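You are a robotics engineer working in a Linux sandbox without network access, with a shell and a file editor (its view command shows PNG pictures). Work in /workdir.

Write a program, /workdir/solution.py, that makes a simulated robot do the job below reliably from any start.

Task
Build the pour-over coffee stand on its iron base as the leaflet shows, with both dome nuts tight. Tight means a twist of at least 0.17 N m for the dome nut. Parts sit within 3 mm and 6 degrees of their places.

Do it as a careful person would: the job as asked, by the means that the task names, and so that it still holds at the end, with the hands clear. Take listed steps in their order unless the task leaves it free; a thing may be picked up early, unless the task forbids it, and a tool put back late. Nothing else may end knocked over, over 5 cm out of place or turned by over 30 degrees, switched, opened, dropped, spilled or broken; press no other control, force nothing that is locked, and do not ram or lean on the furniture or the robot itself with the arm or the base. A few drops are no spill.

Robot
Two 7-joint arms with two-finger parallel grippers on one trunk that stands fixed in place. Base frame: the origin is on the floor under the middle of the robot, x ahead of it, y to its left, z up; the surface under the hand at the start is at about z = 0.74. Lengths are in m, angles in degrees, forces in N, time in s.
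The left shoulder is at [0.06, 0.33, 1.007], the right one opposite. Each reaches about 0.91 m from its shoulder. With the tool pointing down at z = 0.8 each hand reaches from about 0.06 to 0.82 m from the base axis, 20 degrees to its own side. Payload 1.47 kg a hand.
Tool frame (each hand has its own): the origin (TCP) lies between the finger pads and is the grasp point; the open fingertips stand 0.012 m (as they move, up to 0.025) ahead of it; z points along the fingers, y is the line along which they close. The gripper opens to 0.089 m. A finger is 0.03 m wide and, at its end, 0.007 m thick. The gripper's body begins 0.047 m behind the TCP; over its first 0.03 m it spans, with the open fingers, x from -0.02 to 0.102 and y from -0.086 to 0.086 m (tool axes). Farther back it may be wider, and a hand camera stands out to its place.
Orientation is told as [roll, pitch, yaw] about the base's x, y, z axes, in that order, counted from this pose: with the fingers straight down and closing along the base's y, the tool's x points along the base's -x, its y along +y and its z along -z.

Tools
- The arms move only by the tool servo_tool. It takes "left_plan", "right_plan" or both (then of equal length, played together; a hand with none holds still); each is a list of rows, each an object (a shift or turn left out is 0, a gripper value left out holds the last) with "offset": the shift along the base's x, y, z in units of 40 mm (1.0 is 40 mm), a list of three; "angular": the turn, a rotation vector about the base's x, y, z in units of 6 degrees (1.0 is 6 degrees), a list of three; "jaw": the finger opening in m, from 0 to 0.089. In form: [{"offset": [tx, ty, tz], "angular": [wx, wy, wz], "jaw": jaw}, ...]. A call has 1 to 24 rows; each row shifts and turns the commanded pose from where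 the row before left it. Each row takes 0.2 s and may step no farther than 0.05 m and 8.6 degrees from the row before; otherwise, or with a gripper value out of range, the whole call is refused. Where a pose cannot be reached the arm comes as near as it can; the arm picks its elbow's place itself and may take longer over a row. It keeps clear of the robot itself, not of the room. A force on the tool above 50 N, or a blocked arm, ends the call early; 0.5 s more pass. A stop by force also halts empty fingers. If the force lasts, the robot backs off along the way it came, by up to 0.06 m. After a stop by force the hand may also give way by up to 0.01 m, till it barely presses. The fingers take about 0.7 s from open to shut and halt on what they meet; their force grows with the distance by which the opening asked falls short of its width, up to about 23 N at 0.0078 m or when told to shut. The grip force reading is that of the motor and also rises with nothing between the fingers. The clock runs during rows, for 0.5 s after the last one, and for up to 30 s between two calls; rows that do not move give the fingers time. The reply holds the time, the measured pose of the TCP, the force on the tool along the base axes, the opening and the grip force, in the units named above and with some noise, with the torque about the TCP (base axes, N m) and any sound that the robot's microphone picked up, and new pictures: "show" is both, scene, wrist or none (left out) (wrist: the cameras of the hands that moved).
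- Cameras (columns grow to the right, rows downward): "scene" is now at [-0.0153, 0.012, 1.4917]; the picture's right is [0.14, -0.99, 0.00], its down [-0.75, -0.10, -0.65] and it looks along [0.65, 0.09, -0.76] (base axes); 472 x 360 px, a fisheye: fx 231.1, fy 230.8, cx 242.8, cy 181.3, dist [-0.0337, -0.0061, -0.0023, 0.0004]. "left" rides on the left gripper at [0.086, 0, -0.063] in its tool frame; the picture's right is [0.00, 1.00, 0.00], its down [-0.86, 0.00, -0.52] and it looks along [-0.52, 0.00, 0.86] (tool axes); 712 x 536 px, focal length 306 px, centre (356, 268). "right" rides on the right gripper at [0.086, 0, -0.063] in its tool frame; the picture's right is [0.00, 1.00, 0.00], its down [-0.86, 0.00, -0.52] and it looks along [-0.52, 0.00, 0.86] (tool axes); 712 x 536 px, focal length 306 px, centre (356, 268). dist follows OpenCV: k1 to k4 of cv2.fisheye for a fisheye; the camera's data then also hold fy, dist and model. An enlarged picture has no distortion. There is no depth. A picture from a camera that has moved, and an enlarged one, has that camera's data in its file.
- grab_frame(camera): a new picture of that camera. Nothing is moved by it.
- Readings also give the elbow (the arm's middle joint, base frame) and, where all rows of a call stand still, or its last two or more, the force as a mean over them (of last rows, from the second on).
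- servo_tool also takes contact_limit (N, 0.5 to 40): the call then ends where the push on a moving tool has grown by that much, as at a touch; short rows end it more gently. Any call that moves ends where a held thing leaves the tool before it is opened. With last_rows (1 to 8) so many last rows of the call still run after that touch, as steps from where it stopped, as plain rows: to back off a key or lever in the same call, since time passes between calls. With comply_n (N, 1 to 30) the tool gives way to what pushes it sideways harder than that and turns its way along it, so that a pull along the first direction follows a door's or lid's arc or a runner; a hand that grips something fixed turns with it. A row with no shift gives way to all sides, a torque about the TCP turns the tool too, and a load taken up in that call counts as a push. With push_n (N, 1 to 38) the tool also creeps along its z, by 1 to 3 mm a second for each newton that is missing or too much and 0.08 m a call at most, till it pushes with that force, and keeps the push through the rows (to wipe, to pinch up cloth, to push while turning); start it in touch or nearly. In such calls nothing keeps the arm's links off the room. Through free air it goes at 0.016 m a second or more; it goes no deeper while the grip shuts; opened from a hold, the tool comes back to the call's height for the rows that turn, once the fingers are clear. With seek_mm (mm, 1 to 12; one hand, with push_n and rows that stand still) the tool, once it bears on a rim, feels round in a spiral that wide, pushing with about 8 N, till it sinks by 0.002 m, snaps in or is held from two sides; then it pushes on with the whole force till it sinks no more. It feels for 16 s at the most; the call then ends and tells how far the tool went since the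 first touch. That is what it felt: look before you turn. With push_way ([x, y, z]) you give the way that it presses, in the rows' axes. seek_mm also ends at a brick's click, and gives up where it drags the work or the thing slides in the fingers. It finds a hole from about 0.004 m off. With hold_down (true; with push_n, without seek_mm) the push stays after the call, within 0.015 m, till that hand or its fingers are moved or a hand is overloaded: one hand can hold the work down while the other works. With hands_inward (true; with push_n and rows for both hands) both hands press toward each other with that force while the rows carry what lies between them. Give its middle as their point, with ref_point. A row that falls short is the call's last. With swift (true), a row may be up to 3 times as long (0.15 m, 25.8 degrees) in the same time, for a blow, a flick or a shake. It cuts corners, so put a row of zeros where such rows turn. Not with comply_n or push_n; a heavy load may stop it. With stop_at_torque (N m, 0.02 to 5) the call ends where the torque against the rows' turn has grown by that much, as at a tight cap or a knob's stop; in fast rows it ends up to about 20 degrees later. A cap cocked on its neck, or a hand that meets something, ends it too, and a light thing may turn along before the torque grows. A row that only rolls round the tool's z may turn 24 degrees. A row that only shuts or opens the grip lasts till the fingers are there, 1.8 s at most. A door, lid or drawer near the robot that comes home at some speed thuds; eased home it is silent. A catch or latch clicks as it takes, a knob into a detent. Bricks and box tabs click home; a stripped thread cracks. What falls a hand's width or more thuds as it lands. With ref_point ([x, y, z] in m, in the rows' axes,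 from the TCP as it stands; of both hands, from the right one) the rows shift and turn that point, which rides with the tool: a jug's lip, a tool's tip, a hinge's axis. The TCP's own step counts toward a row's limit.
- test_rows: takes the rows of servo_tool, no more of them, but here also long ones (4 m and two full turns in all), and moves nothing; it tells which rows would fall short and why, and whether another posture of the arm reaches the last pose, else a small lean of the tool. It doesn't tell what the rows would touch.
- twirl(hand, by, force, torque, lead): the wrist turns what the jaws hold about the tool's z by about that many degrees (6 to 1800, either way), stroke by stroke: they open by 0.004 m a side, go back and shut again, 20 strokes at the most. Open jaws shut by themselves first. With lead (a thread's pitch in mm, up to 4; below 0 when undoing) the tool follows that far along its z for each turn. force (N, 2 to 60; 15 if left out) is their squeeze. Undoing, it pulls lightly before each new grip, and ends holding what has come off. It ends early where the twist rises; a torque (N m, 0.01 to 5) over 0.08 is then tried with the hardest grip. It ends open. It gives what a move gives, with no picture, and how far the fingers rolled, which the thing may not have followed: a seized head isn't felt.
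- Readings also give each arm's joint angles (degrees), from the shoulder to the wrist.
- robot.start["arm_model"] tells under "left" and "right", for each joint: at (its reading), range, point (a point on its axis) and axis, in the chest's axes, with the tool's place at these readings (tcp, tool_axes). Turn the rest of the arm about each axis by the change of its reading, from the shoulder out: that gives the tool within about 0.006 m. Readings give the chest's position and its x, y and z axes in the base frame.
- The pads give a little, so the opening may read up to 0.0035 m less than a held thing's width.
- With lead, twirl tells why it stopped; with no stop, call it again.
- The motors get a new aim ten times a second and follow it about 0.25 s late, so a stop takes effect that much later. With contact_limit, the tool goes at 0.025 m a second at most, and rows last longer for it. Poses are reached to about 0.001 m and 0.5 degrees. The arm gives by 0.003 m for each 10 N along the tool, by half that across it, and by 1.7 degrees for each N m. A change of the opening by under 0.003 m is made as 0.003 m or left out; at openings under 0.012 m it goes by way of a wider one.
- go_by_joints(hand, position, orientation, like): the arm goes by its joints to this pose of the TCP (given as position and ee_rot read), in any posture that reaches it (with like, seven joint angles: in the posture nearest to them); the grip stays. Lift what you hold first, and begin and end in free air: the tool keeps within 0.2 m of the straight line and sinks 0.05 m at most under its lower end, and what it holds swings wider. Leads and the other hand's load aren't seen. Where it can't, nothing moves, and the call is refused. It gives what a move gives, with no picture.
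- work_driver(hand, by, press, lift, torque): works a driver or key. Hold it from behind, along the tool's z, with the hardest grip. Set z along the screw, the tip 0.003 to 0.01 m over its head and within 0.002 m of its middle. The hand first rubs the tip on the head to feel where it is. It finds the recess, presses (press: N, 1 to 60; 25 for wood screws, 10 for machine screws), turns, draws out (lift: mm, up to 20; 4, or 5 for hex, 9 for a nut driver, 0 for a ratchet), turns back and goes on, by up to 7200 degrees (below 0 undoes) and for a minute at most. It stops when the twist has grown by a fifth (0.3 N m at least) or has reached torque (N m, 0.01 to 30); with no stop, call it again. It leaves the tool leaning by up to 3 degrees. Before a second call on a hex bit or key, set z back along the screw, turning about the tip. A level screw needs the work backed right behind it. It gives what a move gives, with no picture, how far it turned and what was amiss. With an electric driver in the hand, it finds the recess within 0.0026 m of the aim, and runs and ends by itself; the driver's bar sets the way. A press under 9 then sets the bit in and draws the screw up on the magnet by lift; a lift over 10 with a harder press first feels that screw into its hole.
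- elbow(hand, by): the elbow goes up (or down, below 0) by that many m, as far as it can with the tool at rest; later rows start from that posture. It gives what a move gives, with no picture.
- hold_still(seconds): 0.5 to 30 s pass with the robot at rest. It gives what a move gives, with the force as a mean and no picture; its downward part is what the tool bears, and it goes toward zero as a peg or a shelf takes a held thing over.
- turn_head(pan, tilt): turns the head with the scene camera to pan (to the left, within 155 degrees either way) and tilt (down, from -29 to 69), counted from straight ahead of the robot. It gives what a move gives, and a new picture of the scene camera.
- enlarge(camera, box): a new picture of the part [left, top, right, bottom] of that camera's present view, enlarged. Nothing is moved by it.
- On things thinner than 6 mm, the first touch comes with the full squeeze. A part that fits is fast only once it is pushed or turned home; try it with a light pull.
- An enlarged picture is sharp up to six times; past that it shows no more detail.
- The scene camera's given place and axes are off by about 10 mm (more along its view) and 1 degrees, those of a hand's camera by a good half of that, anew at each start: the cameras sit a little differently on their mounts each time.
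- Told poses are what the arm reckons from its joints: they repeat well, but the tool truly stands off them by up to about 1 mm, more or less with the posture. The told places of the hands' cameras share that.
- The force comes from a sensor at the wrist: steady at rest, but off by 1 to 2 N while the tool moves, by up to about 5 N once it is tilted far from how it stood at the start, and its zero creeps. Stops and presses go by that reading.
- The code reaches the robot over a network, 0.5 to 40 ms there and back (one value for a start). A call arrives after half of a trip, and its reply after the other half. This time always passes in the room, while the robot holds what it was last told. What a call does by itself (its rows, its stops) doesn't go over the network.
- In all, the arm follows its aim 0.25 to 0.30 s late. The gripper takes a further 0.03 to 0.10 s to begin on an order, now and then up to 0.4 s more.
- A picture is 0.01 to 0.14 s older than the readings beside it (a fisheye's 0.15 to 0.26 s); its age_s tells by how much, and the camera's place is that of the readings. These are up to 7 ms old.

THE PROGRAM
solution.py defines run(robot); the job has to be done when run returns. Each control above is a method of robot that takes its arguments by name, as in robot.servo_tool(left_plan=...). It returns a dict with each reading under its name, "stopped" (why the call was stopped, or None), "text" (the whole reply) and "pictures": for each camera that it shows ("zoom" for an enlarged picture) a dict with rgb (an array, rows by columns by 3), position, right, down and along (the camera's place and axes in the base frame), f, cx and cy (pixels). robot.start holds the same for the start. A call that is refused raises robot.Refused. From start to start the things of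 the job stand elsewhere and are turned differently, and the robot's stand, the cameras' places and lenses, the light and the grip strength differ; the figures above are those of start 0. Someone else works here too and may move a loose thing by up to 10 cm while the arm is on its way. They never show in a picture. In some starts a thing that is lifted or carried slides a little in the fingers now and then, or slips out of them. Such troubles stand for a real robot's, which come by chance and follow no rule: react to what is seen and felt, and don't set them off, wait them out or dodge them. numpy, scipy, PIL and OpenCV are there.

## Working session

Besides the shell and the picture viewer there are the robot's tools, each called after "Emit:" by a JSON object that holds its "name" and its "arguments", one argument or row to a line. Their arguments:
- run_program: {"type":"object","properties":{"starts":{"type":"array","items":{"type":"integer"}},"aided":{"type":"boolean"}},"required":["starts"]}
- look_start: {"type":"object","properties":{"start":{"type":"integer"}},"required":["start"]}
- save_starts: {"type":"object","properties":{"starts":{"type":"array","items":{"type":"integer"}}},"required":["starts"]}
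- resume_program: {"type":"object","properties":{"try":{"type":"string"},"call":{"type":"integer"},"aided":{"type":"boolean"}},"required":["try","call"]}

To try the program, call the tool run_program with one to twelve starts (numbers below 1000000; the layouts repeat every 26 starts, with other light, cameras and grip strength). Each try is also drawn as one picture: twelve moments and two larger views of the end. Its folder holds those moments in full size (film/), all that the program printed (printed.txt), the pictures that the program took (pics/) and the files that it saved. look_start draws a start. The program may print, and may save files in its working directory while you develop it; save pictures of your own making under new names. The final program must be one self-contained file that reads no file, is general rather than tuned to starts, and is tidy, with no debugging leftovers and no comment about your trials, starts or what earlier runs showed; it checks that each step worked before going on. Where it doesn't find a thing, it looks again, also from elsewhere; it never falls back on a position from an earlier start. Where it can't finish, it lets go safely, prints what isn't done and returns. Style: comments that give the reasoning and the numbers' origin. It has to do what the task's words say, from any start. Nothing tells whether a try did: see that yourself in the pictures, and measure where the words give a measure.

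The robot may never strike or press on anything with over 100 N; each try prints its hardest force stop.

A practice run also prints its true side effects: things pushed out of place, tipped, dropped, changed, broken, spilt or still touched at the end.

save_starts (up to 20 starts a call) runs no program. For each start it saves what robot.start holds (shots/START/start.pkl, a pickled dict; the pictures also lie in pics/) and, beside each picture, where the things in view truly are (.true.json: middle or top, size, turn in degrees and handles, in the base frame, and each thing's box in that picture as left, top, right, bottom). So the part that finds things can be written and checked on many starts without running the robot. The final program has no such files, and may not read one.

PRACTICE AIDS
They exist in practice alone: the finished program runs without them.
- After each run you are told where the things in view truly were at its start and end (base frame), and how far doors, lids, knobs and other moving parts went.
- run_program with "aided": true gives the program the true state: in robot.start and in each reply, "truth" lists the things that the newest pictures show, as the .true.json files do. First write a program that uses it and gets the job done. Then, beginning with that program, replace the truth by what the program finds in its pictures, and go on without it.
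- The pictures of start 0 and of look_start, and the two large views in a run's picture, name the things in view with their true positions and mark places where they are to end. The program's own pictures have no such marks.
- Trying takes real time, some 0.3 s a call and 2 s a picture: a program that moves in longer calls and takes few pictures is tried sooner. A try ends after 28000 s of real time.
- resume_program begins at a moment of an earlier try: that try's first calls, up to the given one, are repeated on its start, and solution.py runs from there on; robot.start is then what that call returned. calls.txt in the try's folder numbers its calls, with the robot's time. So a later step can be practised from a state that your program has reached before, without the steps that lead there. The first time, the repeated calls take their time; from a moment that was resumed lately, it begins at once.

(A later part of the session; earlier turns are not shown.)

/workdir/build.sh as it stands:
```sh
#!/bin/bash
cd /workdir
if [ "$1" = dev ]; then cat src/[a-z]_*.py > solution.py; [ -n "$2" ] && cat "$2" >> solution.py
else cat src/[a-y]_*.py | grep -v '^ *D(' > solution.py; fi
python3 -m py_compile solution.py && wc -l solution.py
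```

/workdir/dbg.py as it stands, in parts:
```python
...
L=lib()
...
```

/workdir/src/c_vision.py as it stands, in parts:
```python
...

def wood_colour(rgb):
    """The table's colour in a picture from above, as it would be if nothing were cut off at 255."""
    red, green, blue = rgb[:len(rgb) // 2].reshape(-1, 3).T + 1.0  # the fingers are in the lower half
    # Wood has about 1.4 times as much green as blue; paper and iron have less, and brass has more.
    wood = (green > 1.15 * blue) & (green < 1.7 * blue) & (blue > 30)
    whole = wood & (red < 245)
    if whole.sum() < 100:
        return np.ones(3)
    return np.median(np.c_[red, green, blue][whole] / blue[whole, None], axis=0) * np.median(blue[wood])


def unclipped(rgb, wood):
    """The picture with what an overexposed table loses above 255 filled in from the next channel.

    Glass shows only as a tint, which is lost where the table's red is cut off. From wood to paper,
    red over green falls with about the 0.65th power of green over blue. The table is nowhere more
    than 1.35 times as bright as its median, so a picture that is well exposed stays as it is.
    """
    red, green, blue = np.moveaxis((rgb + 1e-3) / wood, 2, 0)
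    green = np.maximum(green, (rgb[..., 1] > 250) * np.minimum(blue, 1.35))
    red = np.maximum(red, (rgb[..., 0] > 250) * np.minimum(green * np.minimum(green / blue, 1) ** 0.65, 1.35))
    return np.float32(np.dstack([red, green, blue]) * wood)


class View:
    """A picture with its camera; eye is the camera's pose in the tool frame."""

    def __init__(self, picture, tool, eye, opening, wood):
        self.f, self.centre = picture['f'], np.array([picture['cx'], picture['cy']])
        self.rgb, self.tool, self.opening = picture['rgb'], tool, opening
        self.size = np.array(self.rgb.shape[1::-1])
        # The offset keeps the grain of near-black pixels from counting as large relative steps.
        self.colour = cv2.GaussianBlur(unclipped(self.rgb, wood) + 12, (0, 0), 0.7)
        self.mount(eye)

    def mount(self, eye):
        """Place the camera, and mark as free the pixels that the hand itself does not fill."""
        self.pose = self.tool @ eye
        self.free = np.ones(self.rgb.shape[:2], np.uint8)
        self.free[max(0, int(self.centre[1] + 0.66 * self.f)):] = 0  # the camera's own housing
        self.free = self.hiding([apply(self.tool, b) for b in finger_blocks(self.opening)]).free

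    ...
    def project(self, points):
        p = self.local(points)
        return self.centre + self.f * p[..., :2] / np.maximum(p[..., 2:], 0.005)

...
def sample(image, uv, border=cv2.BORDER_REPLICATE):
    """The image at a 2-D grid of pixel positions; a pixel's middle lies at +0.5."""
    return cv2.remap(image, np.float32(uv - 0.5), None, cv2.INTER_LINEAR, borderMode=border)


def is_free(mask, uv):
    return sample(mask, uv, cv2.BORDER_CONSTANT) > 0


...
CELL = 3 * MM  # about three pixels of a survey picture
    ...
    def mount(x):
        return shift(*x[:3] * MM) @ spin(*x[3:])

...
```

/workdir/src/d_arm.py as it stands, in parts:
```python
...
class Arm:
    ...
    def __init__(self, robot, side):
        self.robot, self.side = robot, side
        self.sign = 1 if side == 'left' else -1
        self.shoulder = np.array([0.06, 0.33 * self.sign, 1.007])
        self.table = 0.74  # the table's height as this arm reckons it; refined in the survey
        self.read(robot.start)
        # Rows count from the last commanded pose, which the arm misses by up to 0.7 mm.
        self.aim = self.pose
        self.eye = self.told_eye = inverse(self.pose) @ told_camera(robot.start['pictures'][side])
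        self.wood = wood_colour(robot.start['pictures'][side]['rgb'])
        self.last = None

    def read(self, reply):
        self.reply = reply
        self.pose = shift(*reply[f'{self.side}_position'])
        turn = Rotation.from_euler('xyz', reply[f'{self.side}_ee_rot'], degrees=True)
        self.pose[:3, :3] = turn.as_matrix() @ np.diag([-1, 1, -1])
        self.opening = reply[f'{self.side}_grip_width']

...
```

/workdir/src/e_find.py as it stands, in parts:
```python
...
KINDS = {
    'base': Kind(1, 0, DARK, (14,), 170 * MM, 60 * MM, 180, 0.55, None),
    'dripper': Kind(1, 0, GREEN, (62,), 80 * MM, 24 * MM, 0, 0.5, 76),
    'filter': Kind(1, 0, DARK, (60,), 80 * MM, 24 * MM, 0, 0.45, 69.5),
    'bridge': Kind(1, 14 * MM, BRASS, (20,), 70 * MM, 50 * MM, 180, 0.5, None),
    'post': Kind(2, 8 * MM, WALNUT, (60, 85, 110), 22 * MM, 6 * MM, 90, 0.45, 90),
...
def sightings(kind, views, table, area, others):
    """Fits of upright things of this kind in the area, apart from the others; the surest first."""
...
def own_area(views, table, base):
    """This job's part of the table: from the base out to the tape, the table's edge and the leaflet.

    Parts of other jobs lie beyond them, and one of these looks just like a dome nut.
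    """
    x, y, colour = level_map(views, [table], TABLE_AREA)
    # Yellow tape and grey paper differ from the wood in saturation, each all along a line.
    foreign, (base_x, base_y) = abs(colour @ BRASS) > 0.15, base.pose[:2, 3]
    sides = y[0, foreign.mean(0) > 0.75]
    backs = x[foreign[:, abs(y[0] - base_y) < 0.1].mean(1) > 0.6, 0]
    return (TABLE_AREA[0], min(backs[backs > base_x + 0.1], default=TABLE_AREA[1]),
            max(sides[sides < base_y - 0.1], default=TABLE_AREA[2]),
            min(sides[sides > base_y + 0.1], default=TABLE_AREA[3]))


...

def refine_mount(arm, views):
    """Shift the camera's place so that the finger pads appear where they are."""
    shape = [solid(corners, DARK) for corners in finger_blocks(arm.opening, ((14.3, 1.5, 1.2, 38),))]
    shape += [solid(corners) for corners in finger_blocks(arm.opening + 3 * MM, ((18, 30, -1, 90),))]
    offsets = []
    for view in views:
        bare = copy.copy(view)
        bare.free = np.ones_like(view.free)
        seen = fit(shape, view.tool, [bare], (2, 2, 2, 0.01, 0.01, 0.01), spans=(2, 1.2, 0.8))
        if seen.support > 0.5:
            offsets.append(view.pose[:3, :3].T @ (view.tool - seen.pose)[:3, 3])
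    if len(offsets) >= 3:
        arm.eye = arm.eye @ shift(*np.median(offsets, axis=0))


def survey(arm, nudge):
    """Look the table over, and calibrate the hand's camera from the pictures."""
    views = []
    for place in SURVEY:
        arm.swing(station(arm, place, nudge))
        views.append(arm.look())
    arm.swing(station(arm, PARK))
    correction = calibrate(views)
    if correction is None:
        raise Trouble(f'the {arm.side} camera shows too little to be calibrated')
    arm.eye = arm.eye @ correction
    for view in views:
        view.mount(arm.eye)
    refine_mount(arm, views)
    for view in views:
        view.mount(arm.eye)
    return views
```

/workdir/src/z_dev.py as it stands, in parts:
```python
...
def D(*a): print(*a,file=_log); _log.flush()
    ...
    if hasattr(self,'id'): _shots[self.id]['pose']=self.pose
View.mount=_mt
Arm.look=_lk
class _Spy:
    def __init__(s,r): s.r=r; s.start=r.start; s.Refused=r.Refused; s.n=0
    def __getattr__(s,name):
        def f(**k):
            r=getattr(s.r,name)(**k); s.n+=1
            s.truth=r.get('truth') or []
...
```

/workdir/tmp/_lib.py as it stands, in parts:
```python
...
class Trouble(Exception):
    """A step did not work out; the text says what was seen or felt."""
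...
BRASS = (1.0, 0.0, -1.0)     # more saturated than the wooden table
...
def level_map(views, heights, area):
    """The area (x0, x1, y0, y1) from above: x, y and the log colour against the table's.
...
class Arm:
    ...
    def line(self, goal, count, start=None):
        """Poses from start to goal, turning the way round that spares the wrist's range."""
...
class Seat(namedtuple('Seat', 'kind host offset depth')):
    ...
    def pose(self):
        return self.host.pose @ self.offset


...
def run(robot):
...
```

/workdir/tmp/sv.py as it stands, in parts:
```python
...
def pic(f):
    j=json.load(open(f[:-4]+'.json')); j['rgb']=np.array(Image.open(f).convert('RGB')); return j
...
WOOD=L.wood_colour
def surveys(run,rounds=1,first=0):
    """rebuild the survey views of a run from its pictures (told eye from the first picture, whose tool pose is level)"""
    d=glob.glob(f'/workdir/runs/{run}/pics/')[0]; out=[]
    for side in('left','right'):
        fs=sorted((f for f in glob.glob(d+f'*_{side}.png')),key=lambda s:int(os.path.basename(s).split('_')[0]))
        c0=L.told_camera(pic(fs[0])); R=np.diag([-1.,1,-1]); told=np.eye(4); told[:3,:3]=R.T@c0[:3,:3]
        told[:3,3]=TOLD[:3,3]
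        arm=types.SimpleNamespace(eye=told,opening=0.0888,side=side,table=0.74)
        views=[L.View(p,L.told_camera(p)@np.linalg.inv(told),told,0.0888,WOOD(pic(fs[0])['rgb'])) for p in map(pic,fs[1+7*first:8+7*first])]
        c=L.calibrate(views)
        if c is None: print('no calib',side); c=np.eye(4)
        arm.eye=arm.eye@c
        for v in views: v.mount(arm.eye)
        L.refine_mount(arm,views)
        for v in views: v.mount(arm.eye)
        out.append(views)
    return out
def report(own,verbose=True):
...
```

View /workdir/tmp/a.png

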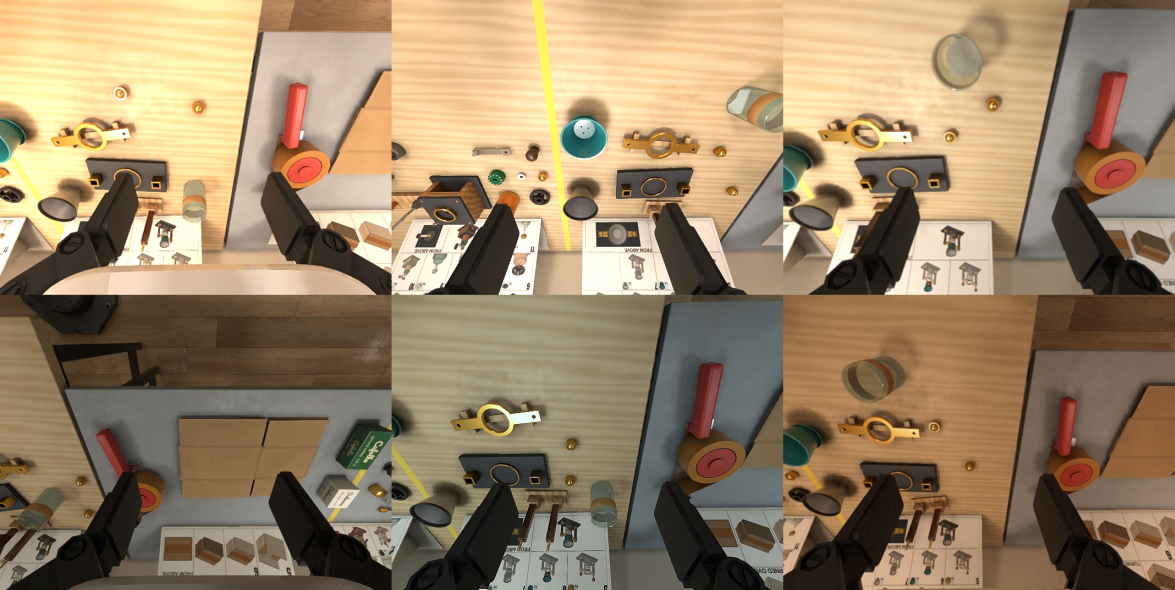

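```bash
cd /workdir && python3 - <<'E'
import re
def sub(f,a,b):
    s=open(f).read(); assert s.count(a)==1,(f,a,s.count(a)); open(f,'w').write(s.replace(a,b))
s=open('src/c_vision.py').read()
i,j=s.index('def wood_colour(rgb):'),s.index('def unclipped(')
open('src/c_vision.py','w').write(s[:i]+s[j:])
sub('src/c_vision.py','''        # The offset keeps the grain of near-black pixels from counting as large relative steps.
        self.colour = cv2.GaussianBlur(unclipped(self.rgb, wood) + 12, (0, 0), 0.7)
        self.mount(eye)
''','''        self.develop(wood)
        self.mount(eye)

    def develop(self, wood):
        """Work out the colours to go by; wood is the table's colour as this camera sees it."""
        # The offset keeps the grain of near-black pixels from counting as large relative steps.
        self.colour = cv2.GaussianBlur(unclipped(self.rgb, wood) + 12, (0, 0), 0.7)
''')
sub('src/d_arm.py',"        self.wood = wood_colour(robot.start['pictures'][side]['rgb'])\n","        self.wood = np.ones(3)  # the table's colour in this camera; measured in the survey\n")
sub('src/e_find.py','''def refine_mount(arm, views):''','''def wood_colour(views, table):
    """The colour of the table's middle, as it would be if nothing were cut off at 255."""
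    spots = np.dstack([*np.mgrid[0.36:0.8:CELL, -0.2:0.2:CELL]]) @ np.eye(3)[:2] + [0, 0, table]
    pixels = 1.0 + np.vstack([sample(view.rgb, view.project(spots))[is_free(view.free, view.project(spots))]
                              for view in views])
    # Wood has about 1.4 times as much green as blue; iron and paper have less, and brass has more.
    wood = pixels[abs(pixels[:, 1] / pixels[:, 2] - 1.42) < 0.27]
    whole = wood[wood[:, 0] < 245]
    if len(whole) < 100:
        raise Trouble("the table's colour can't be made out")
    lit = whole[whole[:, 2] >= np.median(whole[:, 2])]  # shadows are redder
    return np.median(lit / lit[:, 2:], axis=0) * np.median(wood[:, 2])


def refine_mount(arm, views):''')
sub('src/e_find.py','''    arm.eye = arm.eye @ correction
    for view in views:
        view.mount(arm.eye)
''','''    arm.eye, arm.wood = arm.eye @ correction, wood_colour(views, arm.table)
    D('WOOD', arm.side, arm.wood.round())
    for view in views:
        view.develop(arm.wood)
        view.mount(arm.eye)
''')
sub('src/e_find.py','''    spots = np.dstack([*np.mgrid[0.36:0.8:CELL, -0.2:0.2:CELL]]) @ np.eye(3)[:2] + [0, 0, table]
''','''    x, y = np.mgrid[0.36:0.8:CELL, -0.2:0.2:CELL]
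    spots = np.dstack([x, y, np.full(x.shape, table)])
''')
sub('tmp/sv.py',"WOOD(pic(fs[0])['rgb'])","np.ones(3)")
sub('tmp/sv.py',"        arm.eye=arm.eye@c\n","        arm.eye=arm.eye@c\n        w=WOOD(views,0.74); print('  wood',side,w.round(),'%.3f %.3f'%(w[0]/w[1],w[1]/w[2]))\n        for v in views: v.develop(w)\n")
sub('src/z_dev.py',"View.mount=_mt\n","View.mount=_mt\n_dev=View.develop\ndef _dv(self,wood):\n    _dev(self,wood)\n    if hasattr(self,'id'): _shots[self.id]['wood']=wood\nView.develop=_dv\n")
E
python3 tmp/sv.py
```

```text
round 0
  wood left [277. 234. 171.] 1.182 1.370
  wood right [185. 151. 112.] 1.219 1.353
  base 0.55 [([657, -51], 0.96), ([484, 279], 0.22)]
  area [ 0.26   0.776 -0.327  0.24 ]
  dripper 0.5 [([526, -285], 0.94), ([722, -225], 0.41)]
  filter 0.45 [([722, -226], 0.83), ([275, -257], 0.16)]
  bridge 0.5 [([536, -107], 0.92), ([649, -347], 0.24)]
  post 0.45 [([773, -2], 0.81), ([768, -62], 0.66), ([284, 231], 0.17)]
  beaker 0.45 [([705, 121], 0.83), ([521, 262], 0.19)]
  nut 0.6 [([472, 129], 0.93), ([443, -24], 0.93), ([417, -337], 0.44)]
  L [('base', 0.95), ('dripper', 1.0), ('filter', 0.99), ('bridge', 0.94), ('post', 0.71), ('post', 0.75), ('beaker', 0.8), ('nut', 0.98), ('nut', 0.91)]
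  R [('base', 0.95), ('dripper', 0.94), ('filter', 0.83), ('bridge', 0.92), ('post', 0.8), ('post', 0.74), ('beaker', 0.72), ('nut', 0.89), ('nut', 0.97)]
round 1
  wood left [283. 241. 175.] 1.175 1.375
  wood right [191. 156. 116.] 1.218 1.349
  base 0.55 [([657, -51], 0.96), ([550, 280], 0.19)]
  area [ 0.26   0.773 -0.327  0.243]
  dripper 0.5 [([526, -285], 0.96), ([722, -225], 0.38)]
  filter 0.45 [([722, -226], 0.85), ([747, -24], 0.15)]
  bridge 0.5 [([536, -107], 0.95), ([803, -3], 0.25)]
  post 0.45 [([768, -62], 0.7), ([773, -2], 0.66), ([293, 237], 0.1)]
  beaker 0.45 [([706, 121], 0.8), ([529, 267], 0.18)]
  nut 0.6 [([443, -25], 0.94), ([473, 128], 0.86), ([265, -335], 0.45)]
  L [('base', 0.95), ('dripper', 0.97), ('filter', 1.0), ('bridge', 0.97), ('post', 0.76), ('post', 0.71), ('beaker', 0.78), ('nut', 0.89), ('nut', 0.89)]
  R [('base', 0.96), ('dripper', 0.95), ('filter', 0.85), ('bridge', 0.95), ('post', 0.74), ('post', 0.7), ('beaker', 0.76), ('nut', 1.0), ('nut', 0.85)]
round 2
  wood left [283. 237. 173.] 1.198 1.368
  wood right [197. 162. 120.] 1.217 1.346
  base 0.55 [([657, -51], 0.94), ([546, 279], 0.19)]
  area [ 0.26   0.776 -0.327  0.234]
  dripper 0.5 [([526, -286], 0.85), ([721, -227], 0.39)]
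  filter 0.45 [([722, -228], 0.84), ([768, -23], 0.19)]
  bridge 0.5 [([537, -108], 0.93), ([805, -3], 0.28)]
  post 0.45 [([768, -62], 0.72), ([773, -2], 0.7), ([268, -299], 0.13)]
  beaker 0.45 [([705, 121], 0.77), ([467, 262], 0.19)]
  nut 0.6 [([473, 128], 0.97), ([443, -24], 0.95), ([773, -337], 0.29)]
  L [('base', 0.96), ('dripper', 0.96), ('filter', 0.87), ('bridge', 0.92), ('post', 0.8), ('post', 0.73), ('beaker', 0.78), ('nut', 0.95), ('nut', 0.84)]
  R [('base', 0.94), ('dripper', 0.86), ('filter', 0.88), ('bridge', 0.92), ('post', 0.72), ('post', 0.74), ('beaker', 0.72), ('nut', 0.85), ('nut', 0.89)]
```

```bash
cd /workdir && python3 - <<'E'
def sub(f,a,b):
    s=open(f).read(); assert s.count(a)==1,(f,a,s.count(a)); open(f,'w').write(s.replace(a,b))
sub('src/e_find.py','''    lit = whole[whole[:, 2] >= np.median(whole[:, 2])]  # shadows are redder
    return np.median(lit / lit[:, 2:], axis=0) * np.median(wood[:, 2])
''','''    return np.median(whole / whole[:, 2:], axis=0) * np.median(wood[:, 2])
''')
E
cat > tmp/sv2.py <<'E'
import sys; sys.path.insert(0,'/workdir/tmp')
from sv import *
import io,contextlib
from multiprocessing import Pool
def one(run):
    with contextlib.redirect_stdout(io.StringIO()) as o:
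        own=surveys(run)
    views=own[0]+own[1]
    base=L.sightings('base',views,0.74,L.TABLE_AREA,[])[0]
    x,y,c=L.level_map(views,[0.74],L.TABLE_AREA); b=c@L.BRASS; band=abs(y[0]-base.pose[1,3])<0.1; xs=x[:,0]
    out=run[4:]+' '+' '.join(l[7:] for l in o.getvalue().split('\n')[:1])
    for name,f in(('abs',abs(b)>0.15),('neg',b<-0.15)):
        share=f[:,band].mean(1); ok=xs>base.pose[0,3]+0.1; first=xs[ok&(share>0.6)].min(initial=0.88)
        out+=' | %s back %.3f before %.2f after %.2f'%(name,first,share[ok&(xs<min(first,0.815)-0.006)].max(initial=0),np.median(share[xs>first+0.003]) if first<0.87 else 0)
    return out
if __name__=='__main__':
    runs=[r.split('/')[1] for r in sorted(glob.glob('runs/05[789]_*'))]
    with Pool(4) as p:
        for o in p.map(one,runs): print(o)
E
nproc; python3 tmp/sv2.py
```

```text
2
start183109 left [182. 150. 110.] 1.212 1.361 | abs back 0.833 before 0.48 after 0.84 | neg back 0.833 before 0.00 after 0.84
start216166 left [196. 161. 111.] 1.218 1.449 | abs back 0.833 before 0.46 after 0.82 | neg back 0.833 before 0.00 after 0.82
start227185 left [138. 108.  74.] 1.279 1.458 | abs back 0.824 before 0.55 after 0.71 | neg back 0.824 before 0.00 after 0.70
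start238204 left [180. 149. 108.] 1.211 1.376 | abs back 0.827 before 0.52 after 0.85 | neg back 0.827 before 0.00 after 0.84
start299988 left [155. 129.  93.] 1.202 1.384 | abs back 0.830 before 0.48 after 0.90 | neg back 0.830 before 0.00 after 0.90
start310681 left [184. 151. 111.] 1.220 1.362 | abs back 0.830 before 0.40 after 0.81 | neg back 0.830 before 0.00 after 0.79
start321374 left [178. 147. 104.] 1.212 1.413 | abs back 0.824 before 0.42 after 0.82 | neg back 0.824 before 0.00 after 0.81
start332067 left [172. 140.  98.] 1.226 1.430 | abs back 0.833 before 0.56 after 0.73 | neg back 0.833 before 0.00 after 0.67
start342734 left [131. 109.  77.] 1.209 1.412 | abs back 0.830 before 0.34 after 0.85 | neg back 0.830 before 0.00 after 0.85
start353427 left [215. 178. 126.] 1.209 1.414 | abs back 0.830 before 0.34 after 0.94 | neg back 0.830 before 0.00 after 0.91
start364120 left [195. 163. 118.] 1.199 1.380 | abs back 0.833 before 0.28 after 0.74 | neg back 0.833 before 0.00 after 0.74
start374813 left [160. 126.  84.] 1.271 1.500 | abs back 0.824 before 0.54 after 0.73 | neg back 0.824 before 0.00 after 0.70
start385480 left [161. 132.  98.] 1.227 1.343 | abs back 0.833 before 0.54 after 0.87 | neg back 0.833 before 0.00 after 0.84
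start396173 left [293. 237. 171.] 1.237 1.385 | abs back 0.776 before 0.55 after 0.40 | neg back 0.830 before 0.00 after 0.40
start406866 left [141. 119.  84.] 1.180 1.419 | abs back 0.827 before 0.53 after 0.84 | neg back 0.827 before 0.00 after 0.83
start417559 left [153. 125.  91.] 1.230 1.369 | abs back 0.824 before 0.47 after 0.86 | neg back 0.824 before 0.00 after 0.83
```

```bash
cd /workdir && python3 - <<'E'
def sub(f,a,b):
    s=open(f).read(); assert s.count(a)==1,(f,a,s.count(a)); open(f,'w').write(s.replace(a,b))
s=open('src/c_vision.py').read()
i,j=s.index('def unclipped('),s.index('class View:')
open('src/c_vision.py','w').write(s[:i]+'''def unclipped(rgb, wood):
    """The picture with what an overexposed table loses above 255 filled in from the next channel.

    Glass shows only as a tint, which is lost where the table's red is cut off. The table is nowhere
    over 1.3 times as bright as its median; what is much brighter is paper or glare, and stays as it is.
    """
    colour = rgb / wood
    table = np.clip((1.5 - colour[..., 2]) / 0.2, 0, 1)
    for k in (1, 0):
        guess = (rgb[..., k] > 250) * table * np.minimum(colour[..., k + 1], 1.3)
        colour[..., k] = np.maximum(colour[..., k], guess)
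    return np.float32(colour * wood)


'''+s[j:])
sub('src/e_find.py','''    # Yellow tape and grey paper differ from the wood in saturation, each all along a line.
    foreign, (base_x, base_y) = abs(colour @ BRASS) > 0.15, base.pose[:2, 3]
    sides = y[0, foreign.mean(0) > 0.75]
    backs = x[foreign[:, abs(y[0] - base_y) < 0.1].mean(1) > 0.6, 0]
''','''    # The yellow tape and the grey table differ from the wood in saturation, each all along a line.
    # Behind the base only the leaflet is paler than the wood; the posts and their shadows are richer.
    saturation, (base_x, base_y) = colour @ BRASS, base.pose[:2, 3]
    sides = y[0, (abs(saturation) > 0.15).mean(0) > 0.75]
    backs = x[(saturation[:, abs(y[0] - base_y) < 0.1] < -0.15).mean(1) > 0.4, 0]
''')
E
cat > tmp/sv2.py <<'E'
import sys; sys.path.insert(0,'/workdir/tmp')
from sv import *
import io,contextlib
from multiprocessing import Pool
def one(run):
    with contextlib.redirect_stdout(io.StringIO()) as o:
        own=surveys(run); parts,res=report(own,False)
    views=own[0]+own[1]; base=parts[0]
    area=L.own_area(views,0.74,base)
    x,y,c=L.level_map(views,[0.74],L.TABLE_AREA); b=c@L.BRASS; band=abs(y[0]-base.pose[1,3])<0.1; xs=x[:,0]; ys=y[0]
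    sh=(abs(b)>0.15).mean(0); ins=(ys>area[2]+0.012)&(ys<area[3]-0.012)&(abs(ys-base.pose[1,3])>0.1)
    out=run[9:]+' %s sides in %.2f tape %.2f edge %.2f'%(np.round(area[1:],3),sh[ins].max(),sh[abs(ys-area[2])<0.02].max(),sh[ys>=area[3]-0.001].max())
    share=(b<-0.15)[:,band].mean(1); out+=' back %.2f/%.2f'%(share[(xs>base.pose[0,3]+0.1)&(xs<0.81)].max(),np.median(share[xs>0.835]))
    for k,f in res: n=L.KINDS[k].count; out+=' %s %.2f/%.2f'%(k[:3],f[n-1][1],f[n][1] if len(f)>n else 0)
    return out
if __name__=='__main__':
    runs=[r.split('/')[1] for a in sys.argv[1:] for r in sorted(glob.glob('runs/'+a))]
    with Pool(2) as p:
        for o in p.map(one,runs): print(o)
E
python3 tmp/sv2.py '05[789]_*'
```

```text
183109 [ 0.83  -0.276  0.285] sides in 0.38 tape 0.97 edge 0.92 back 0.00/0.85 bas 0.81/0.25 dri 0.96/0.46 fil 0.77/0.16 bri 0.84/0.27 pos 0.64/0.17 bea 0.85/0.32 nut 0.76/0.39
216166 [ 0.833 -0.225  0.333] sides in 0.40 tape 0.99 edge 0.89 back 0.00/0.84 bas 0.96/0.21 dri 0.96/0.47 fil 0.89/0.23 bri 0.91/0.27 pos 0.77/0.29 bea 0.81/0.39 nut 0.86/0.38
227185 [ 0.824 -0.276  0.285] sides in 0.30 tape 1.00 edge 0.89 back 0.00/0.67 bas 0.95/0.17 dri 0.95/0.42 fil 0.85/0.19 bri 0.96/0.25 pos 0.71/0.19 bea 0.89/0.38 nut 0.89/0.37
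238204 [ 0.827 -0.228  0.333] sides in 0.34 tape 1.00 edge 0.87 back 0.00/0.84 bas 0.99/0.21 dri 0.95/0.52 fil 0.86/0.24 bri 0.96/0.20 pos 0.74/0.37 bea 0.78/0.38 nut 0.89/0.33
299988 [ 0.83  -0.228  0.333] sides in 0.46 tape 1.00 edge 0.89 back 0.00/0.90 bas 0.88/0.41 dri 0.96/0.17 fil 0.83/0.26 bri 0.95/0.24 pos 0.74/0.36 bea 0.83/0.36 nut 0.97/0.33
310681 [ 0.83  -0.228  0.33 ] sides in 0.30 tape 1.00 edge 0.89 back 0.00/0.79 bas 0.95/0.24 dri 0.97/0.41 fil 0.83/0.21 bri 0.96/0.25 pos 0.74/0.27 bea 0.84/0.35 nut 0.94/0.44
321374 [ 0.824 -0.228  0.333] sides in 0.34 tape 0.97 edge 0.87 back 0.00/0.81 bas 0.95/0.25 dri 0.91/0.38 fil 0.81/0.18 bri 0.92/0.28 pos 0.64/0.25 bea 0.80/0.53 nut 0.86/0.43
332067 [ 0.83  -0.327  0.24 ] sides in 0.34 tape 0.99 edge 0.95 back 0.00/0.68 bas 0.98/0.24 dri 0.97/0.53 fil 0.85/0.17 bri 0.94/0.34 pos 0.71/0.26 bea 0.84/0.35 nut 0.95/0.43
342734 [ 0.83  -0.228  0.333] sides in 0.40 tape 0.98 edge 0.87 back 0.00/0.85 bas 0.78/0.25 dri 0.98/0.43 fil 0.80/0.28 bri 0.79/0.23 pos 0.54/0.36 bea 0.79/0.44 nut 0.95/0.38
353427 [ 0.83  -0.126  0.435] sides in 0.43 tape 1.00 edge 0.86 back 0.00/0.91 bas 0.97/0.32 dri 0.80/0.40 fil 0.82/0.19 bri 0.94/0.22 pos 0.71/0.30 bea 0.75/0.38 nut 0.96/0.47
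364120 [ 0.833 -0.327  0.237] sides in 0.34 tape 0.99 edge 0.95 back 0.00/0.78 bas 0.95/0.19 dri 0.92/0.46 fil 0.81/0.19 bri 0.93/0.27 pos 0.73/0.28 bea 0.75/0.33 nut 0.80/0.30
374813 [ 0.824 -0.276  0.282] sides in 0.32 tape 0.99 edge 0.91 back 0.00/0.69 bas 0.99/0.25 dri 0.96/0.45 fil 0.87/0.22 bri 0.94/0.29 pos 0.73/0.39 bea 0.84/0.36 nut 0.94/0.43
385480 [ 0.833 -0.177  0.384] sides in 0.40 tape 1.00 edge 0.87 back 0.00/0.85 bas 0.99/0.27 dri 0.97/0.43 fil 0.88/0.22 bri 0.95/0.22 pos 0.71/0.24 bea 0.86/0.32 nut 0.98/0.40
396173 [ 0.83  -0.327  0.24 ] sides in 0.38 tape 0.98 edge 1.00 back 0.00/0.69 bas 0.97/0.23 dri 0.93/0.40 fil 0.83/0.17 bri 0.92/0.26 pos 0.68/0.15 bea 0.84/0.31 nut 0.92/0.41
406866 [ 0.827 -0.225  0.336] sides in 0.29 tape 0.99 edge 0.85 back 0.00/0.83 bas 0.98/0.21 dri 0.96/0.54 fil 0.89/0.18 bri 0.95/0.25 pos 0.75/0.24 bea 0.80/0.40 nut 0.87/0.35
417559 [ 0.824 -0.228  0.333] sides in 0.35 tape 0.98 edge 0.87 back 0.00/0.82 bas 0.99/0.24 dri 0.96/0.49 fil 0.86/0.17 bri 0.96/0.28 pos 0.74/0.24 bea 0.86/0.33 nut 0.85/0.38
```

```bash
cd /workdir
./build.sh dev
```

```text
1760 solution.py
```

Emit:
{"name": "run_program", "arguments": {
  "starts": [396173,700088,700091,700060,700065,700113],
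  "aided": true
}}

```text
start 396173: the program ran to its end; ended at 854 s after 387 calls; force stops 0; side effects: none; picture: runs/066_start396173/film.png
truly, at the start (base frame, m): iron stand base middle [0.657, -0.051, 0.759], turned 86.0 degrees; walnut post middle [0.773, -0.002, 0.814], turned -95.0 degrees; walnut post middle [0.768, -0.062, 0.814], turned -95.0 degrees; glass beaker middle [0.705, 0.12, 0.786], turned 126.0 degrees; brass bridge middle [0.536, -0.107, 0.758], turned -82.0 degrees; teal dripper middle [0.526, -0.285, 0.773], turned -166.0 degrees; mesh filter middle [0.722, -0.227, 0.772], turned -105.0 degrees; dome nut middle [0.443, -0.024, 0.75], turned 47.0 degrees; dome nut middle [0.472, 0.128, 0.75], turned -30.0 degrees; crank grip middle [0.565, -0.388, 0.758], turned -90.0 degrees; crank nut middle [0.645, -0.378, 0.749], turned -90.0 degrees; mill crank middle [0.565, -0.491, 0.751], turned -90.0 degrees; crank spacer middle [0.645, -0.435, 0.744], turned -90.0 degrees; grind setting ring middle [0.645, -0.5, 0.75], turned -90.0 degrees; bridge rest middle [0.536, -0.107, 0.747], turned -82.0 degrees; spoked bearing ring middle [0.725, -0.398, 0.75], turned -90.0 degrees
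truly, at the end (base frame, m): iron stand base middle [0.657, -0.051, 0.759], turned 86.0 degrees; walnut post middle [0.662, 0.024, 0.82], turned -95.0 degrees; walnut post middle [0.652, -0.127, 0.82], turned 175.0 degrees; glass beaker middle [0.657, -0.052, 0.8], turned 94.0 degrees; brass bridge middle [0.657, -0.052, 0.87], turned -94.0 degrees; teal dripper middle [0.657, -0.052, 0.895], turned -144.0 degrees; mesh filter middle [0.658, -0.052, 0.91], turned -109.0 degrees; dome nut middle [0.662, 0.024, 0.884], turned 41.0 degrees; dome nut middle [0.652, -0.127, 0.884], turned -84.0 degrees; brown carton back bottom flap middle [0.436, 0.57, 0.751], turned to 0.0 degrees (shut 90.0, open 0.0); brown carton front bottom flap middle [0.436, 0.71, 0.742], turned to 0.0 degrees (shut 90.0, open 0.0); brown carton left bottom flap middle [0.44, 0.74, 0.748], turned to 0.0 degrees (shut 90.0, open 0.0); brown carton back wall middle [0.525, 0.57, 0.751], turned to 178.0 degrees (shut 90.0, open 0.0); brown carton left wall middle [0.525, 0.74, 0.748], turned to 2.0 degrees (shut 90.0, open 0.0); ring burr middle [0.56, -0.728, 0.75], turned -90.0 degrees; mill crank middle [0.565, -0.491, 0.751], turned -90.0 degrees
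truly, parts that move: brown carton right top flap turns from 90 (shut) to 0 (open) degrees: -0 at the start, -0 to -0 on the way, -0 at the end; brown carton right wall turns from 90 (shut) to 0 (open) degrees: 2 at the start, 2 to 2 on the way, 2 at the end; brown carton back top flap turns from 90 (shut) to 0 (open) degrees: 0 at the start, 0 to 0 on the way, 0 at the end; brown carton back bottom flap turns from 90 (shut) to 0 (open) degrees: 0 at the start, 0 to 0 on the way, 0 at the end; brown carton right bottom flap turns from 90 (shut) to 0 (open) degrees: -0 at the start, -0 to -0 on the way, -0 at the end; brown carton front bottom flap turns from 90 (shut) to 0 (open) degrees: 0 at the start, 0 to 0 on the way, 0 at the end; brown carton left bottom flap turns from 90 (shut) to 0 (open) degrees: 0 at the start, 0 to 0 on the way, 0 at the end; brown carton back wall turns from 90 (shut) to 0 (open) degrees: 178 at the start, 178 to 178 on the way, 178 at the end
Fitting the dripper: the dripper is not where it was.
The stand is built.

start 700088: the program ran to its end; ended at 837 s after 388 calls; force stops 0; side effects: none; picture: runs/066_start700088/film.png
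truly, at the start (base frame, m): iron stand base middle [0.675, 0.021, 0.759], turned -88.0 degrees; walnut post middle [0.776, 0.101, 0.814], turned -92.0 degrees; walnut post middle [0.774, 0.041, 0.814], turned -92.0 degrees; glass beaker middle [0.446, 0.164, 0.786], turned 61.0 degrees; brass bridge middle [0.546, 0.012, 0.758], turned -96.0 degrees; teal dripper middle [0.502, -0.163, 0.773], turned -132.0 degrees; mesh filter middle [0.709, -0.176, 0.772], turned 42.0 degrees; dome nut middle [0.703, 0.254, 0.75], turned -118.0 degrees; dome nut middle [0.569, 0.165, 0.75], turned -106.0 degrees; bridge rest middle [0.546, 0.012, 0.747], turned -96.0 degrees; crank grip middle [0.565, -0.288, 0.758], turned -90.0 degrees; crank nut middle [0.645, -0.278, 0.749], turned -90.0 degrees; mill crank middle [0.565, -0.391, 0.751], turned -90.0 degrees; crank spacer middle [0.645, -0.335, 0.744], turned -90.0 degrees; red tape gun middle [0.569, 0.454, 0.769], turned 10.0 degrees; grind setting ring middle [0.645, -0.4, 0.75], turned -90.0 degrees
truly, at the end (base frame, m): iron stand base middle [0.675, 0.021, 0.759], turned -88.0 degrees; walnut post middle [0.678, -0.055, 0.82], turned -89.0 degrees; walnut post middle [0.672, 0.097, 0.82], turned -90.0 degrees; glass beaker middle [0.674, 0.021, 0.8], turned 37.0 degrees; brass bridge middle [0.675, 0.022, 0.87], turned -87.0 degrees; teal dripper middle [0.675, 0.022, 0.895], turned -84.0 degrees; mesh filter middle [0.674, 0.022, 0.91], turned 30.0 degrees; dome nut middle [0.672, 0.097, 0.884], turned -171.0 degrees; dome nut middle [0.678, -0.055, 0.884], turned -154.0 degrees; brown carton back bottom flap middle [0.436, 0.67, 0.751], turned to 0.0 degrees (shut 90.0, open 0.0); brown carton back wall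 middle [0.525, 0.67, 0.751], turned to 178.0 degrees (shut 90.0, open 0.0); brown carton front bottom flap middle [0.436, 0.81, 0.742], turned to 0.0 degrees (shut 90.0, open 0.0); ring burr middle [0.56, -0.628, 0.75], turned -90.0 degrees; brown carton left bottom flap middle [0.44, 0.84, 0.748], turned to 0.0 degrees (shut 90.0, open 0.0); grounds drawer middle [0.597, -0.725, 0.762], turned -90.0 degrees; brown carton back top flap middle [0.614, 0.67, 0.751], turned to 0.0 degrees (shut 90.0, open 0.0)
truly, parts that move: brown carton back bottom flap turns from 90 (shut) to 0 (open) degrees: 0 at the start, 0 to 0 on the way, 0 at the end; brown carton right bottom flap turns from 90 (shut) to 0 (open) degrees: -0 at the start, -0 to -0 on the way, -0 at the end; brown carton back wall turns from 90 (shut) to 0 (open) degrees: 178 at the start, 178 to 178 on the way, 178 at the end; brown carton right wall turns from 90 (shut) to 0 (open) degrees: 2 at the start, 2 to 2 on the way, 2 at the end; brown carton front bottom flap turns from 90 (shut) to 0 (open) degrees: 0 at the start, 0 to 0 on the way, 0 at the end; brown carton left bottom flap turns from 90 (shut) to 0 (open) degrees: 0 at the start, 0 to 0 on the way, 0 at the end; brown carton back top flap turns from 90 (shut) to 0 (open) degrees: 0 at the start, 0 to 0 on the way, 0 at the end; brown carton right top flap turns from 90 (shut) to 0 (open) degrees: -0 at the start, -0 to -0 on the way, -0 at the end
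Fitting the nut: a part slipped out of the right hand.
The stand is built.

start 700091: the program ran to its end; ended at 1030 s after 510 calls; force stops 0; side effects: none; picture: runs/066_start700091/film.png
truly, at the start (base frame, m): iron stand base middle [0.664, -0.007, 0.759], turned -81.0 degrees; walnut post middle [0.775, 0.09, 0.814], turned -90.0 degrees; walnut post middle [0.775, 0.03, 0.814], turned -90.0 degrees; glass beaker middle [0.648, 0.194, 0.786], turned 128.0 degrees; brass bridge middle [0.535, 0.091, 0.758], turned -91.0 degrees; teal dripper middle [0.473, -0.203, 0.773], turned -26.0 degrees; mesh filter middle [0.714, -0.176, 0.772], turned -3.0 degrees; dome nut middle [0.589, 0.294, 0.75], turned -97.0 degrees; dome nut middle [0.728, 0.27, 0.75], turned 87.0 degrees; brown carton back bottom flap middle [0.436, 0.67, 0.751], turned to 0.0 degrees (shut 90.0, open 0.0); brown carton back wall middle [0.525, 0.67, 0.751], turned to 178.0 degrees (shut 90.0, open 0.0); crank grip middle [0.565, -0.288, 0.758], turned -90.0 degrees; brown carton front bottom flap middle [0.436, 0.81, 0.742], turned to 0.0 degrees (shut 90.0, open 0.0); brown carton left bottom flap middle [0.44, 0.84, 0.748], turned to 0.0 degrees (shut 90.0, open 0.0); brown carton back top flap middle [0.614, 0.67, 0.751], turned to 0.0 degrees (shut 90.0, open 0.0); red tape gun middle [0.569, 0.454, 0.769], turned 10.0 degrees
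truly, at the end (base frame, m): iron stand base middle [0.664, -0.007, 0.759], turned -81.0 degrees; walnut post middle [0.676, -0.082, 0.82], turned -83.0 degrees; walnut post middle [0.652, 0.068, 0.82], turned -83.0 degrees; glass beaker middle [0.664, -0.006, 0.8], turned 93.0 degrees; brass bridge middle [0.663, -0.007, 0.87], turned -81.0 degrees; teal dripper middle [0.663, -0.007, 0.895], turned 12.0 degrees; mesh filter middle [0.663, -0.007, 0.91], turned 22.0 degrees; dome nut middle [0.652, 0.068, 0.884], turned -78.0 degrees; dome nut middle [0.676, -0.082, 0.884], turned 8.0 degrees; brown carton back bottom flap middle [0.436, 0.67, 0.751], turned to 0.0 degrees (shut 90.0, open 0.0); brown carton back wall middle [0.525, 0.67, 0.751], turned to 178.0 degrees (shut 90.0, open 0.0); brown carton front bottom flap middle [0.436, 0.81, 0.742], turned to 0.0 degrees (shut 90.0, open 0.0); ring burr middle [0.56, -0.628, 0.75], turned -90.0 degrees; brown carton left bottom flap middle [0.44, 0.84, 0.748], turned to 0.0 degrees (shut 90.0, open 0.0); grounds drawer middle [0.597, -0.725, 0.762], turned -90.0 degrees; brown carton back top flap middle [0.614, 0.67, 0.751], turned to 0.0 degrees (shut 90.0, open 0.0)
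truly, parts that move: brown carton back bottom flap turns from 90 (shut) to 0 (open) degrees: 0 at the start, 0 to 0 on the way, 0 at the end; brown carton back wall turns from 90 (shut) to 0 (open) degrees: 178 at the start, 178 to 178 on the way, 178 at the end; brown carton front bottom flap turns from 90 (shut) to 0 (open) degrees: 0 at the start, 0 to 0 on the way, 0 at the end; brown carton left bottom flap turns from 90 (shut) to 0 (open) degrees: 0 at the start, 0 to 0 on the way, 0 at the end; brown carton back top flap turns from 90 (shut) to 0 (open) degrees: 0 at the start, 0 to 0 on the way, 0 at the end; brown carton right bottom flap turns from 90 (shut) to 0 (open) degrees: -0 at the start, -0 to -0 on the way, -0 at the end; brown carton right wall turns from 90 (shut) to 0 (open) degrees: 2 at the start, 2 to 2 on the way, 2 at the end; brown carton right top flap turns from 90 (shut) to 0 (open) degrees: -0 at the start, -0 to -0 on the way, -0 at the end
Fitting the nut: a part slipped out of the left hand.
Fitting the filter: the filter is not where it was.
Fitting the filter: the filter does not sit right.
The stand is built.

start 700060: the program ran to its end; ended at 800 s after 346 calls; force stops 0; side effects: none; picture: runs/066_start700060/film.png
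truly, at the start (base frame, m): iron stand base middle [0.66, 0.015, 0.759], turned -90.0 degrees; walnut post middle [0.758, 0.128, 0.814], turned -92.0 degrees; walnut post middle [0.756, 0.068, 0.814], turned -92.0 degrees; glass beaker middle [0.727, 0.248, 0.786], turned 79.0 degrees; brass bridge middle [0.519, 0.035, 0.758], turned -84.0 degrees; teal dripper middle [0.524, -0.198, 0.773], turned 175.0 degrees; mesh filter middle [0.749, -0.171, 0.772], turned -87.0 degrees; dome nut middle [0.583, 0.177, 0.75], turned -176.0 degrees; dome nut middle [0.69, 0.167, 0.75], turned 18.0 degrees; crank grip middle [0.565, -0.288, 0.758], turned -90.0 degrees; bridge rest middle [0.519, 0.035, 0.747], turned -84.0 degrees; crank nut middle [0.645, -0.278, 0.749], turned -90.0 degrees; red tape gun middle [0.569, 0.454, 0.769], turned 10.0 degrees; mill crank middle [0.565, -0.391, 0.751], turned -90.0 degrees; crank spacer middle [0.645, -0.335, 0.744], turned -90.0 degrees; post holder middle [0.757, 0.098, 0.756], turned -92.0 degrees
truly, at the end (base frame, m): iron stand base middle [0.66, 0.015, 0.759], turned -90.0 degrees; walnut post middle [0.66, -0.06, 0.82], turned -1.0 degrees; walnut post middle [0.66, 0.091, 0.82], turned -91.0 degrees; glass beaker middle [0.661, 0.015, 0.8], turned 22.0 degrees; brass bridge middle [0.659, 0.016, 0.87], turned -90.0 degrees; teal dripper middle [0.659, 0.016, 0.895], turned -171.0 degrees; mesh filter middle [0.66, 0.015, 0.91], turned -59.0 degrees; dome nut middle [0.66, -0.06, 0.884], turned 112.0 degrees; dome nut middle [0.66, 0.091, 0.884], turned 44.0 degrees; brown carton back bottom flap middle [0.436, 0.67, 0.751], turned to 0.0 degrees (shut 90.0, open 0.0); brown carton back wall middle [0.525, 0.67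, 0.751], turned to 178.0 degrees (shut 90.0, open 0.0); brown carton front bottom flap middle [0.436, 0.81, 0.742], turned to 0.0 degrees (shut 90.0, open 0.0); ring burr middle [0.56, -0.628, 0.75], turned -90.0 degrees; brown carton left bottom flap middle [0.44, 0.84, 0.748], turned to 0.0 degrees (shut 90.0, open 0.0); grounds drawer middle [0.597, -0.725, 0.762], turned -90.0 degrees; brown carton back top flap middle [0.614, 0.67, 0.751], turned to 0.0 degrees (shut 90.0, open 0.0)
truly, parts that move: brown carton back bottom flap turns from 90 (shut) to 0 (open) degrees: 0 at the start, 0 to 0 on the way, 0 at the end; brown carton right bottom flap turns from 90 (shut) to 0 (open) degrees: -0 at the start, -0 to -0 on the way, -0 at the end; brown carton back wall turns from 90 (shut) to 0 (open) degrees: 178 at the start, 178 to 178 on the way, 178 at the end; brown carton right wall turns from 90 (shut) to 0 (open) degrees: 2 at the start, 2 to 2 on the way, 2 at the end; brown carton front bottom flap turns from 90 (shut) to 0 (open) degrees: 0 at the start, 0 to 0 on the way, 0 at the end; brown carton left bottom flap turns from 90 (shut) to 0 (open) degrees: 0 at the start, 0 to 0 on the way, 0 at the end; brown carton right top flap turns from 90 (shut) to 0 (open) degrees: -0 at the start, -0 to -0 on the way, -0 at the end; brown carton back top flap turns from 90 (shut) to 0 (open) degrees: 0 at the start, 0 to 0 on the way, 0 at the end
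The stand is built.

start 700065: the program ran to its end; ended at 869 s after 405 calls; force stops 0; side effects: none; picture: runs/066_start700065/film.png
truly, at the start (base frame, m): iron stand base middle [0.664, -0.007, 0.759], turned -81.0 degrees; walnut post middle [0.775, 0.09, 0.814], turned -90.0 degrees; walnut post middle [0.775, 0.03, 0.814], turned -90.0 degrees; glass beaker middle [0.648, 0.193, 0.786], turned 128.0 degrees; brass bridge middle [0.535, 0.091, 0.758], turned -91.0 degrees; teal dripper middle [0.473, -0.203, 0.773], turned -26.0 degrees; mesh filter middle [0.714, -0.176, 0.772], turned -3.0 degrees; dome nut middle [0.589, 0.294, 0.75], turned -97.0 degrees; dome nut middle [0.728, 0.269, 0.75], turned 87.0 degrees; bridge rest middle [0.535, 0.091, 0.747], turned -91.0 degrees; red tape gun middle [0.569, 0.454, 0.769], turned 10.0 degrees; crank grip middle [0.565, -0.288, 0.758], turned -90.0 degrees; crank nut middle [0.645, -0.278, 0.749], turned -90.0 degrees; post holder middle [0.775, 0.06, 0.756], turned -90.0 degrees; mill crank middle [0.565, -0.391, 0.751], turned -90.0 degrees; crank spacer middle [0.645, -0.335, 0.744], turned -90.0 degrees
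truly, at the end (base frame, m): iron stand base middle [0.664, -0.007, 0.759], turned -81.0 degrees; walnut post middle [0.676, -0.082, 0.82], turned -83.0 degrees; walnut post middle [0.652, 0.068, 0.82], turned -83.0 degrees; glass beaker middle [0.665, -0.007, 0.8], turned 96.0 degrees; brass bridge middle [0.664, -0.007, 0.87], turned -80.0 degrees; teal dripper middle [0.663, -0.007, 0.895], turned 12.0 degrees; mesh filter middle [0.663, -0.009, 0.91], turned -25.0 degrees; dome nut middle [0.676, -0.082, 0.884], turned -105.0 degrees; dome nut middle [0.652, 0.068, 0.884], turned 44.0 degrees; brown carton back bottom flap middle [0.436, 0.67, 0.751], turned to 0.0 degrees (shut 90.0, open 0.0); brown carton back wall middle [0.525, 0.67, 0.751], turned to 178.0 degrees (shut 90.0, open 0.0); brown carton front bottom flap middle [0.436, 0.81, 0.742], turned to 0.0 degrees (shut 90.0, open 0.0); ring burr middle [0.56, -0.628, 0.75], turned -90.0 degrees; brown carton left bottom flap middle [0.44, 0.84, 0.748], turned to 0.0 degrees (shut 90.0, open 0.0); grounds drawer middle [0.597, -0.725, 0.762], turned -90.0 degrees; brown carton back top flap middle [0.614, 0.67, 0.751], turned to 0.0 degrees (shut 90.0, open 0.0)
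truly, parts that move: brown carton back bottom flap turns from 90 (shut) to 0 (open) degrees: 0 at the start, 0 to 0 on the way, 0 at the end; brown carton right bottom flap turns from 90 (shut) to 0 (open) degrees: -0 at the start, -0 to -0 on the way, -0 at the end; brown carton back wall turns from 90 (shut) to 0 (open) degrees: 178 at the start, 178 to 178 on the way, 178 at the end; brown carton right wall turns from 90 (shut) to 0 (open) degrees: 2 at the start, 2 to 2 on the way, 2 at the end; brown carton front bottom flap turns from 90 (shut) to 0 (open) degrees: 0 at the start, 0 to 0 on the way, 0 at the end; brown carton left bottom flap turns from 90 (shut) to 0 (open) degrees: 0 at the start, 0 to 0 on the way, 0 at the end; brown carton right top flap turns from 90 (shut) to 0 (open) degrees: -0 at the start, -0 to -0 on the way, -0 at the end; brown carton back top flap turns from 90 (shut) to 0 (open) degrees: 0 at the start, 0 to 0 on the way, 0 at the end
Fitting the nut: the nut is not where it was.
The stand is built.

start 700113: the program ran to its end; ended at 755 s after 328 calls; force stops 0; side effects: none; picture: runs/066_start700113/film.png
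truly, at the start (base frame, m): iron stand base middle [0.657, -0.051, 0.759], turned 86.0 degrees; walnut post middle [0.773, -0.002, 0.814], turned -95.0 degrees; walnut post middle [0.768, -0.062, 0.814], turned -95.0 degrees; glass beaker middle [0.705, 0.121, 0.786], turned 126.0 degrees; brass bridge middle [0.536, -0.107, 0.758], turned -82.0 degrees; teal dripper middle [0.526, -0.285, 0.773], turned -166.0 degrees; mesh filter middle [0.722, -0.226, 0.772], turned -104.0 degrees; dome nut middle [0.443, -0.024, 0.75], turned 47.0 degrees; dome nut middle [0.472, 0.128, 0.75], turned -30.0 degrees; crank grip middle [0.565, -0.388, 0.758], turned -90.0 degrees; crank nut middle [0.645, -0.378, 0.749], turned -90.0 degrees; mill crank middle [0.565, -0.491, 0.751], turned -90.0 degrees; crank spacer middle [0.645, -0.435, 0.744], turned -90.0 degrees; bridge rest middle [0.536, -0.107, 0.747], turned -82.0 degrees; grind setting ring middle [0.645, -0.5, 0.75], turned -90.0 degrees; red tape gun middle [0.569, 0.354, 0.769], turned 10.0 degrees
truly, at the end (base frame, m): iron stand base middle [0.657, -0.051, 0.759], turned 86.0 degrees; walnut post middle [0.652, -0.127, 0.82], turned -95.0 degrees; walnut post middle [0.662, 0.025, 0.82], turned 174.0 degrees; glass beaker middle [0.656, -0.051, 0.8], turned 93.0 degrees; brass bridge middle [0.658, -0.052, 0.87], turned -93.0 degrees; teal dripper middle [0.657, -0.051, 0.895], turned -124.0 degrees; mesh filter middle [0.656, -0.05, 0.91], turned -109.0 degrees; dome nut middle [0.662, 0.025, 0.884], turned 37.0 degrees; dome nut middle [0.652, -0.127, 0.884], turned -68.0 degrees; brown carton back bottom flap middle [0.436, 0.57, 0.751], turned to 0.0 degrees (shut 90.0, open 0.0); brown carton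 front bottom flap middle [0.436, 0.71, 0.742], turned to 0.0 degrees (shut 90.0, open 0.0); brown carton left bottom flap middle [0.44, 0.74, 0.748], turned to 0.0 degrees (shut 90.0, open 0.0); brown carton back wall middle [0.525, 0.57, 0.751], turned to 178.0 degrees (shut 90.0, open 0.0); brown carton left wall middle [0.525, 0.74, 0.748], turned to 2.0 degrees (shut 90.0, open 0.0); ring burr middle [0.56, -0.728, 0.75], turned -90.0 degrees; mill crank middle [0.565, -0.491, 0.751], turned -90.0 degrees
truly, parts that move: brown carton right top flap turns from 90 (shut) to 0 (open) degrees: -0 at the start, -0 to -0 on the way, -0 at the end; brown carton right wall turns from 90 (shut) to 0 (open) degrees: 2 at the start, 2 to 2 on the way, 2 at the end; brown carton back top flap turns from 90 (shut) to 0 (open) degrees: 0 at the start, 0 to 0 on the way, 0 at the end; brown carton back bottom flap turns from 90 (shut) to 0 (open) degrees: 0 at the start, 0 to 0 on the way, 0 at the end; brown carton right bottom flap turns from 90 (shut) to 0 (open) degrees: -0 at the start, -0 to -0 on the way, -0 at the end; brown carton front bottom flap turns from 90 (shut) to 0 (open) degrees: 0 at the start, 0 to 0 on the way, 0 at the end; brown carton left bottom flap turns from 90 (shut) to 0 (open) degrees: 0 at the start, 0 to 0 on the way, 0 at the end; brown carton back wall turns from 90 (shut) to 0 (open) degrees: 178 at the start, 178 to 178 on the way, 178 at the end
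The stand is built.
```

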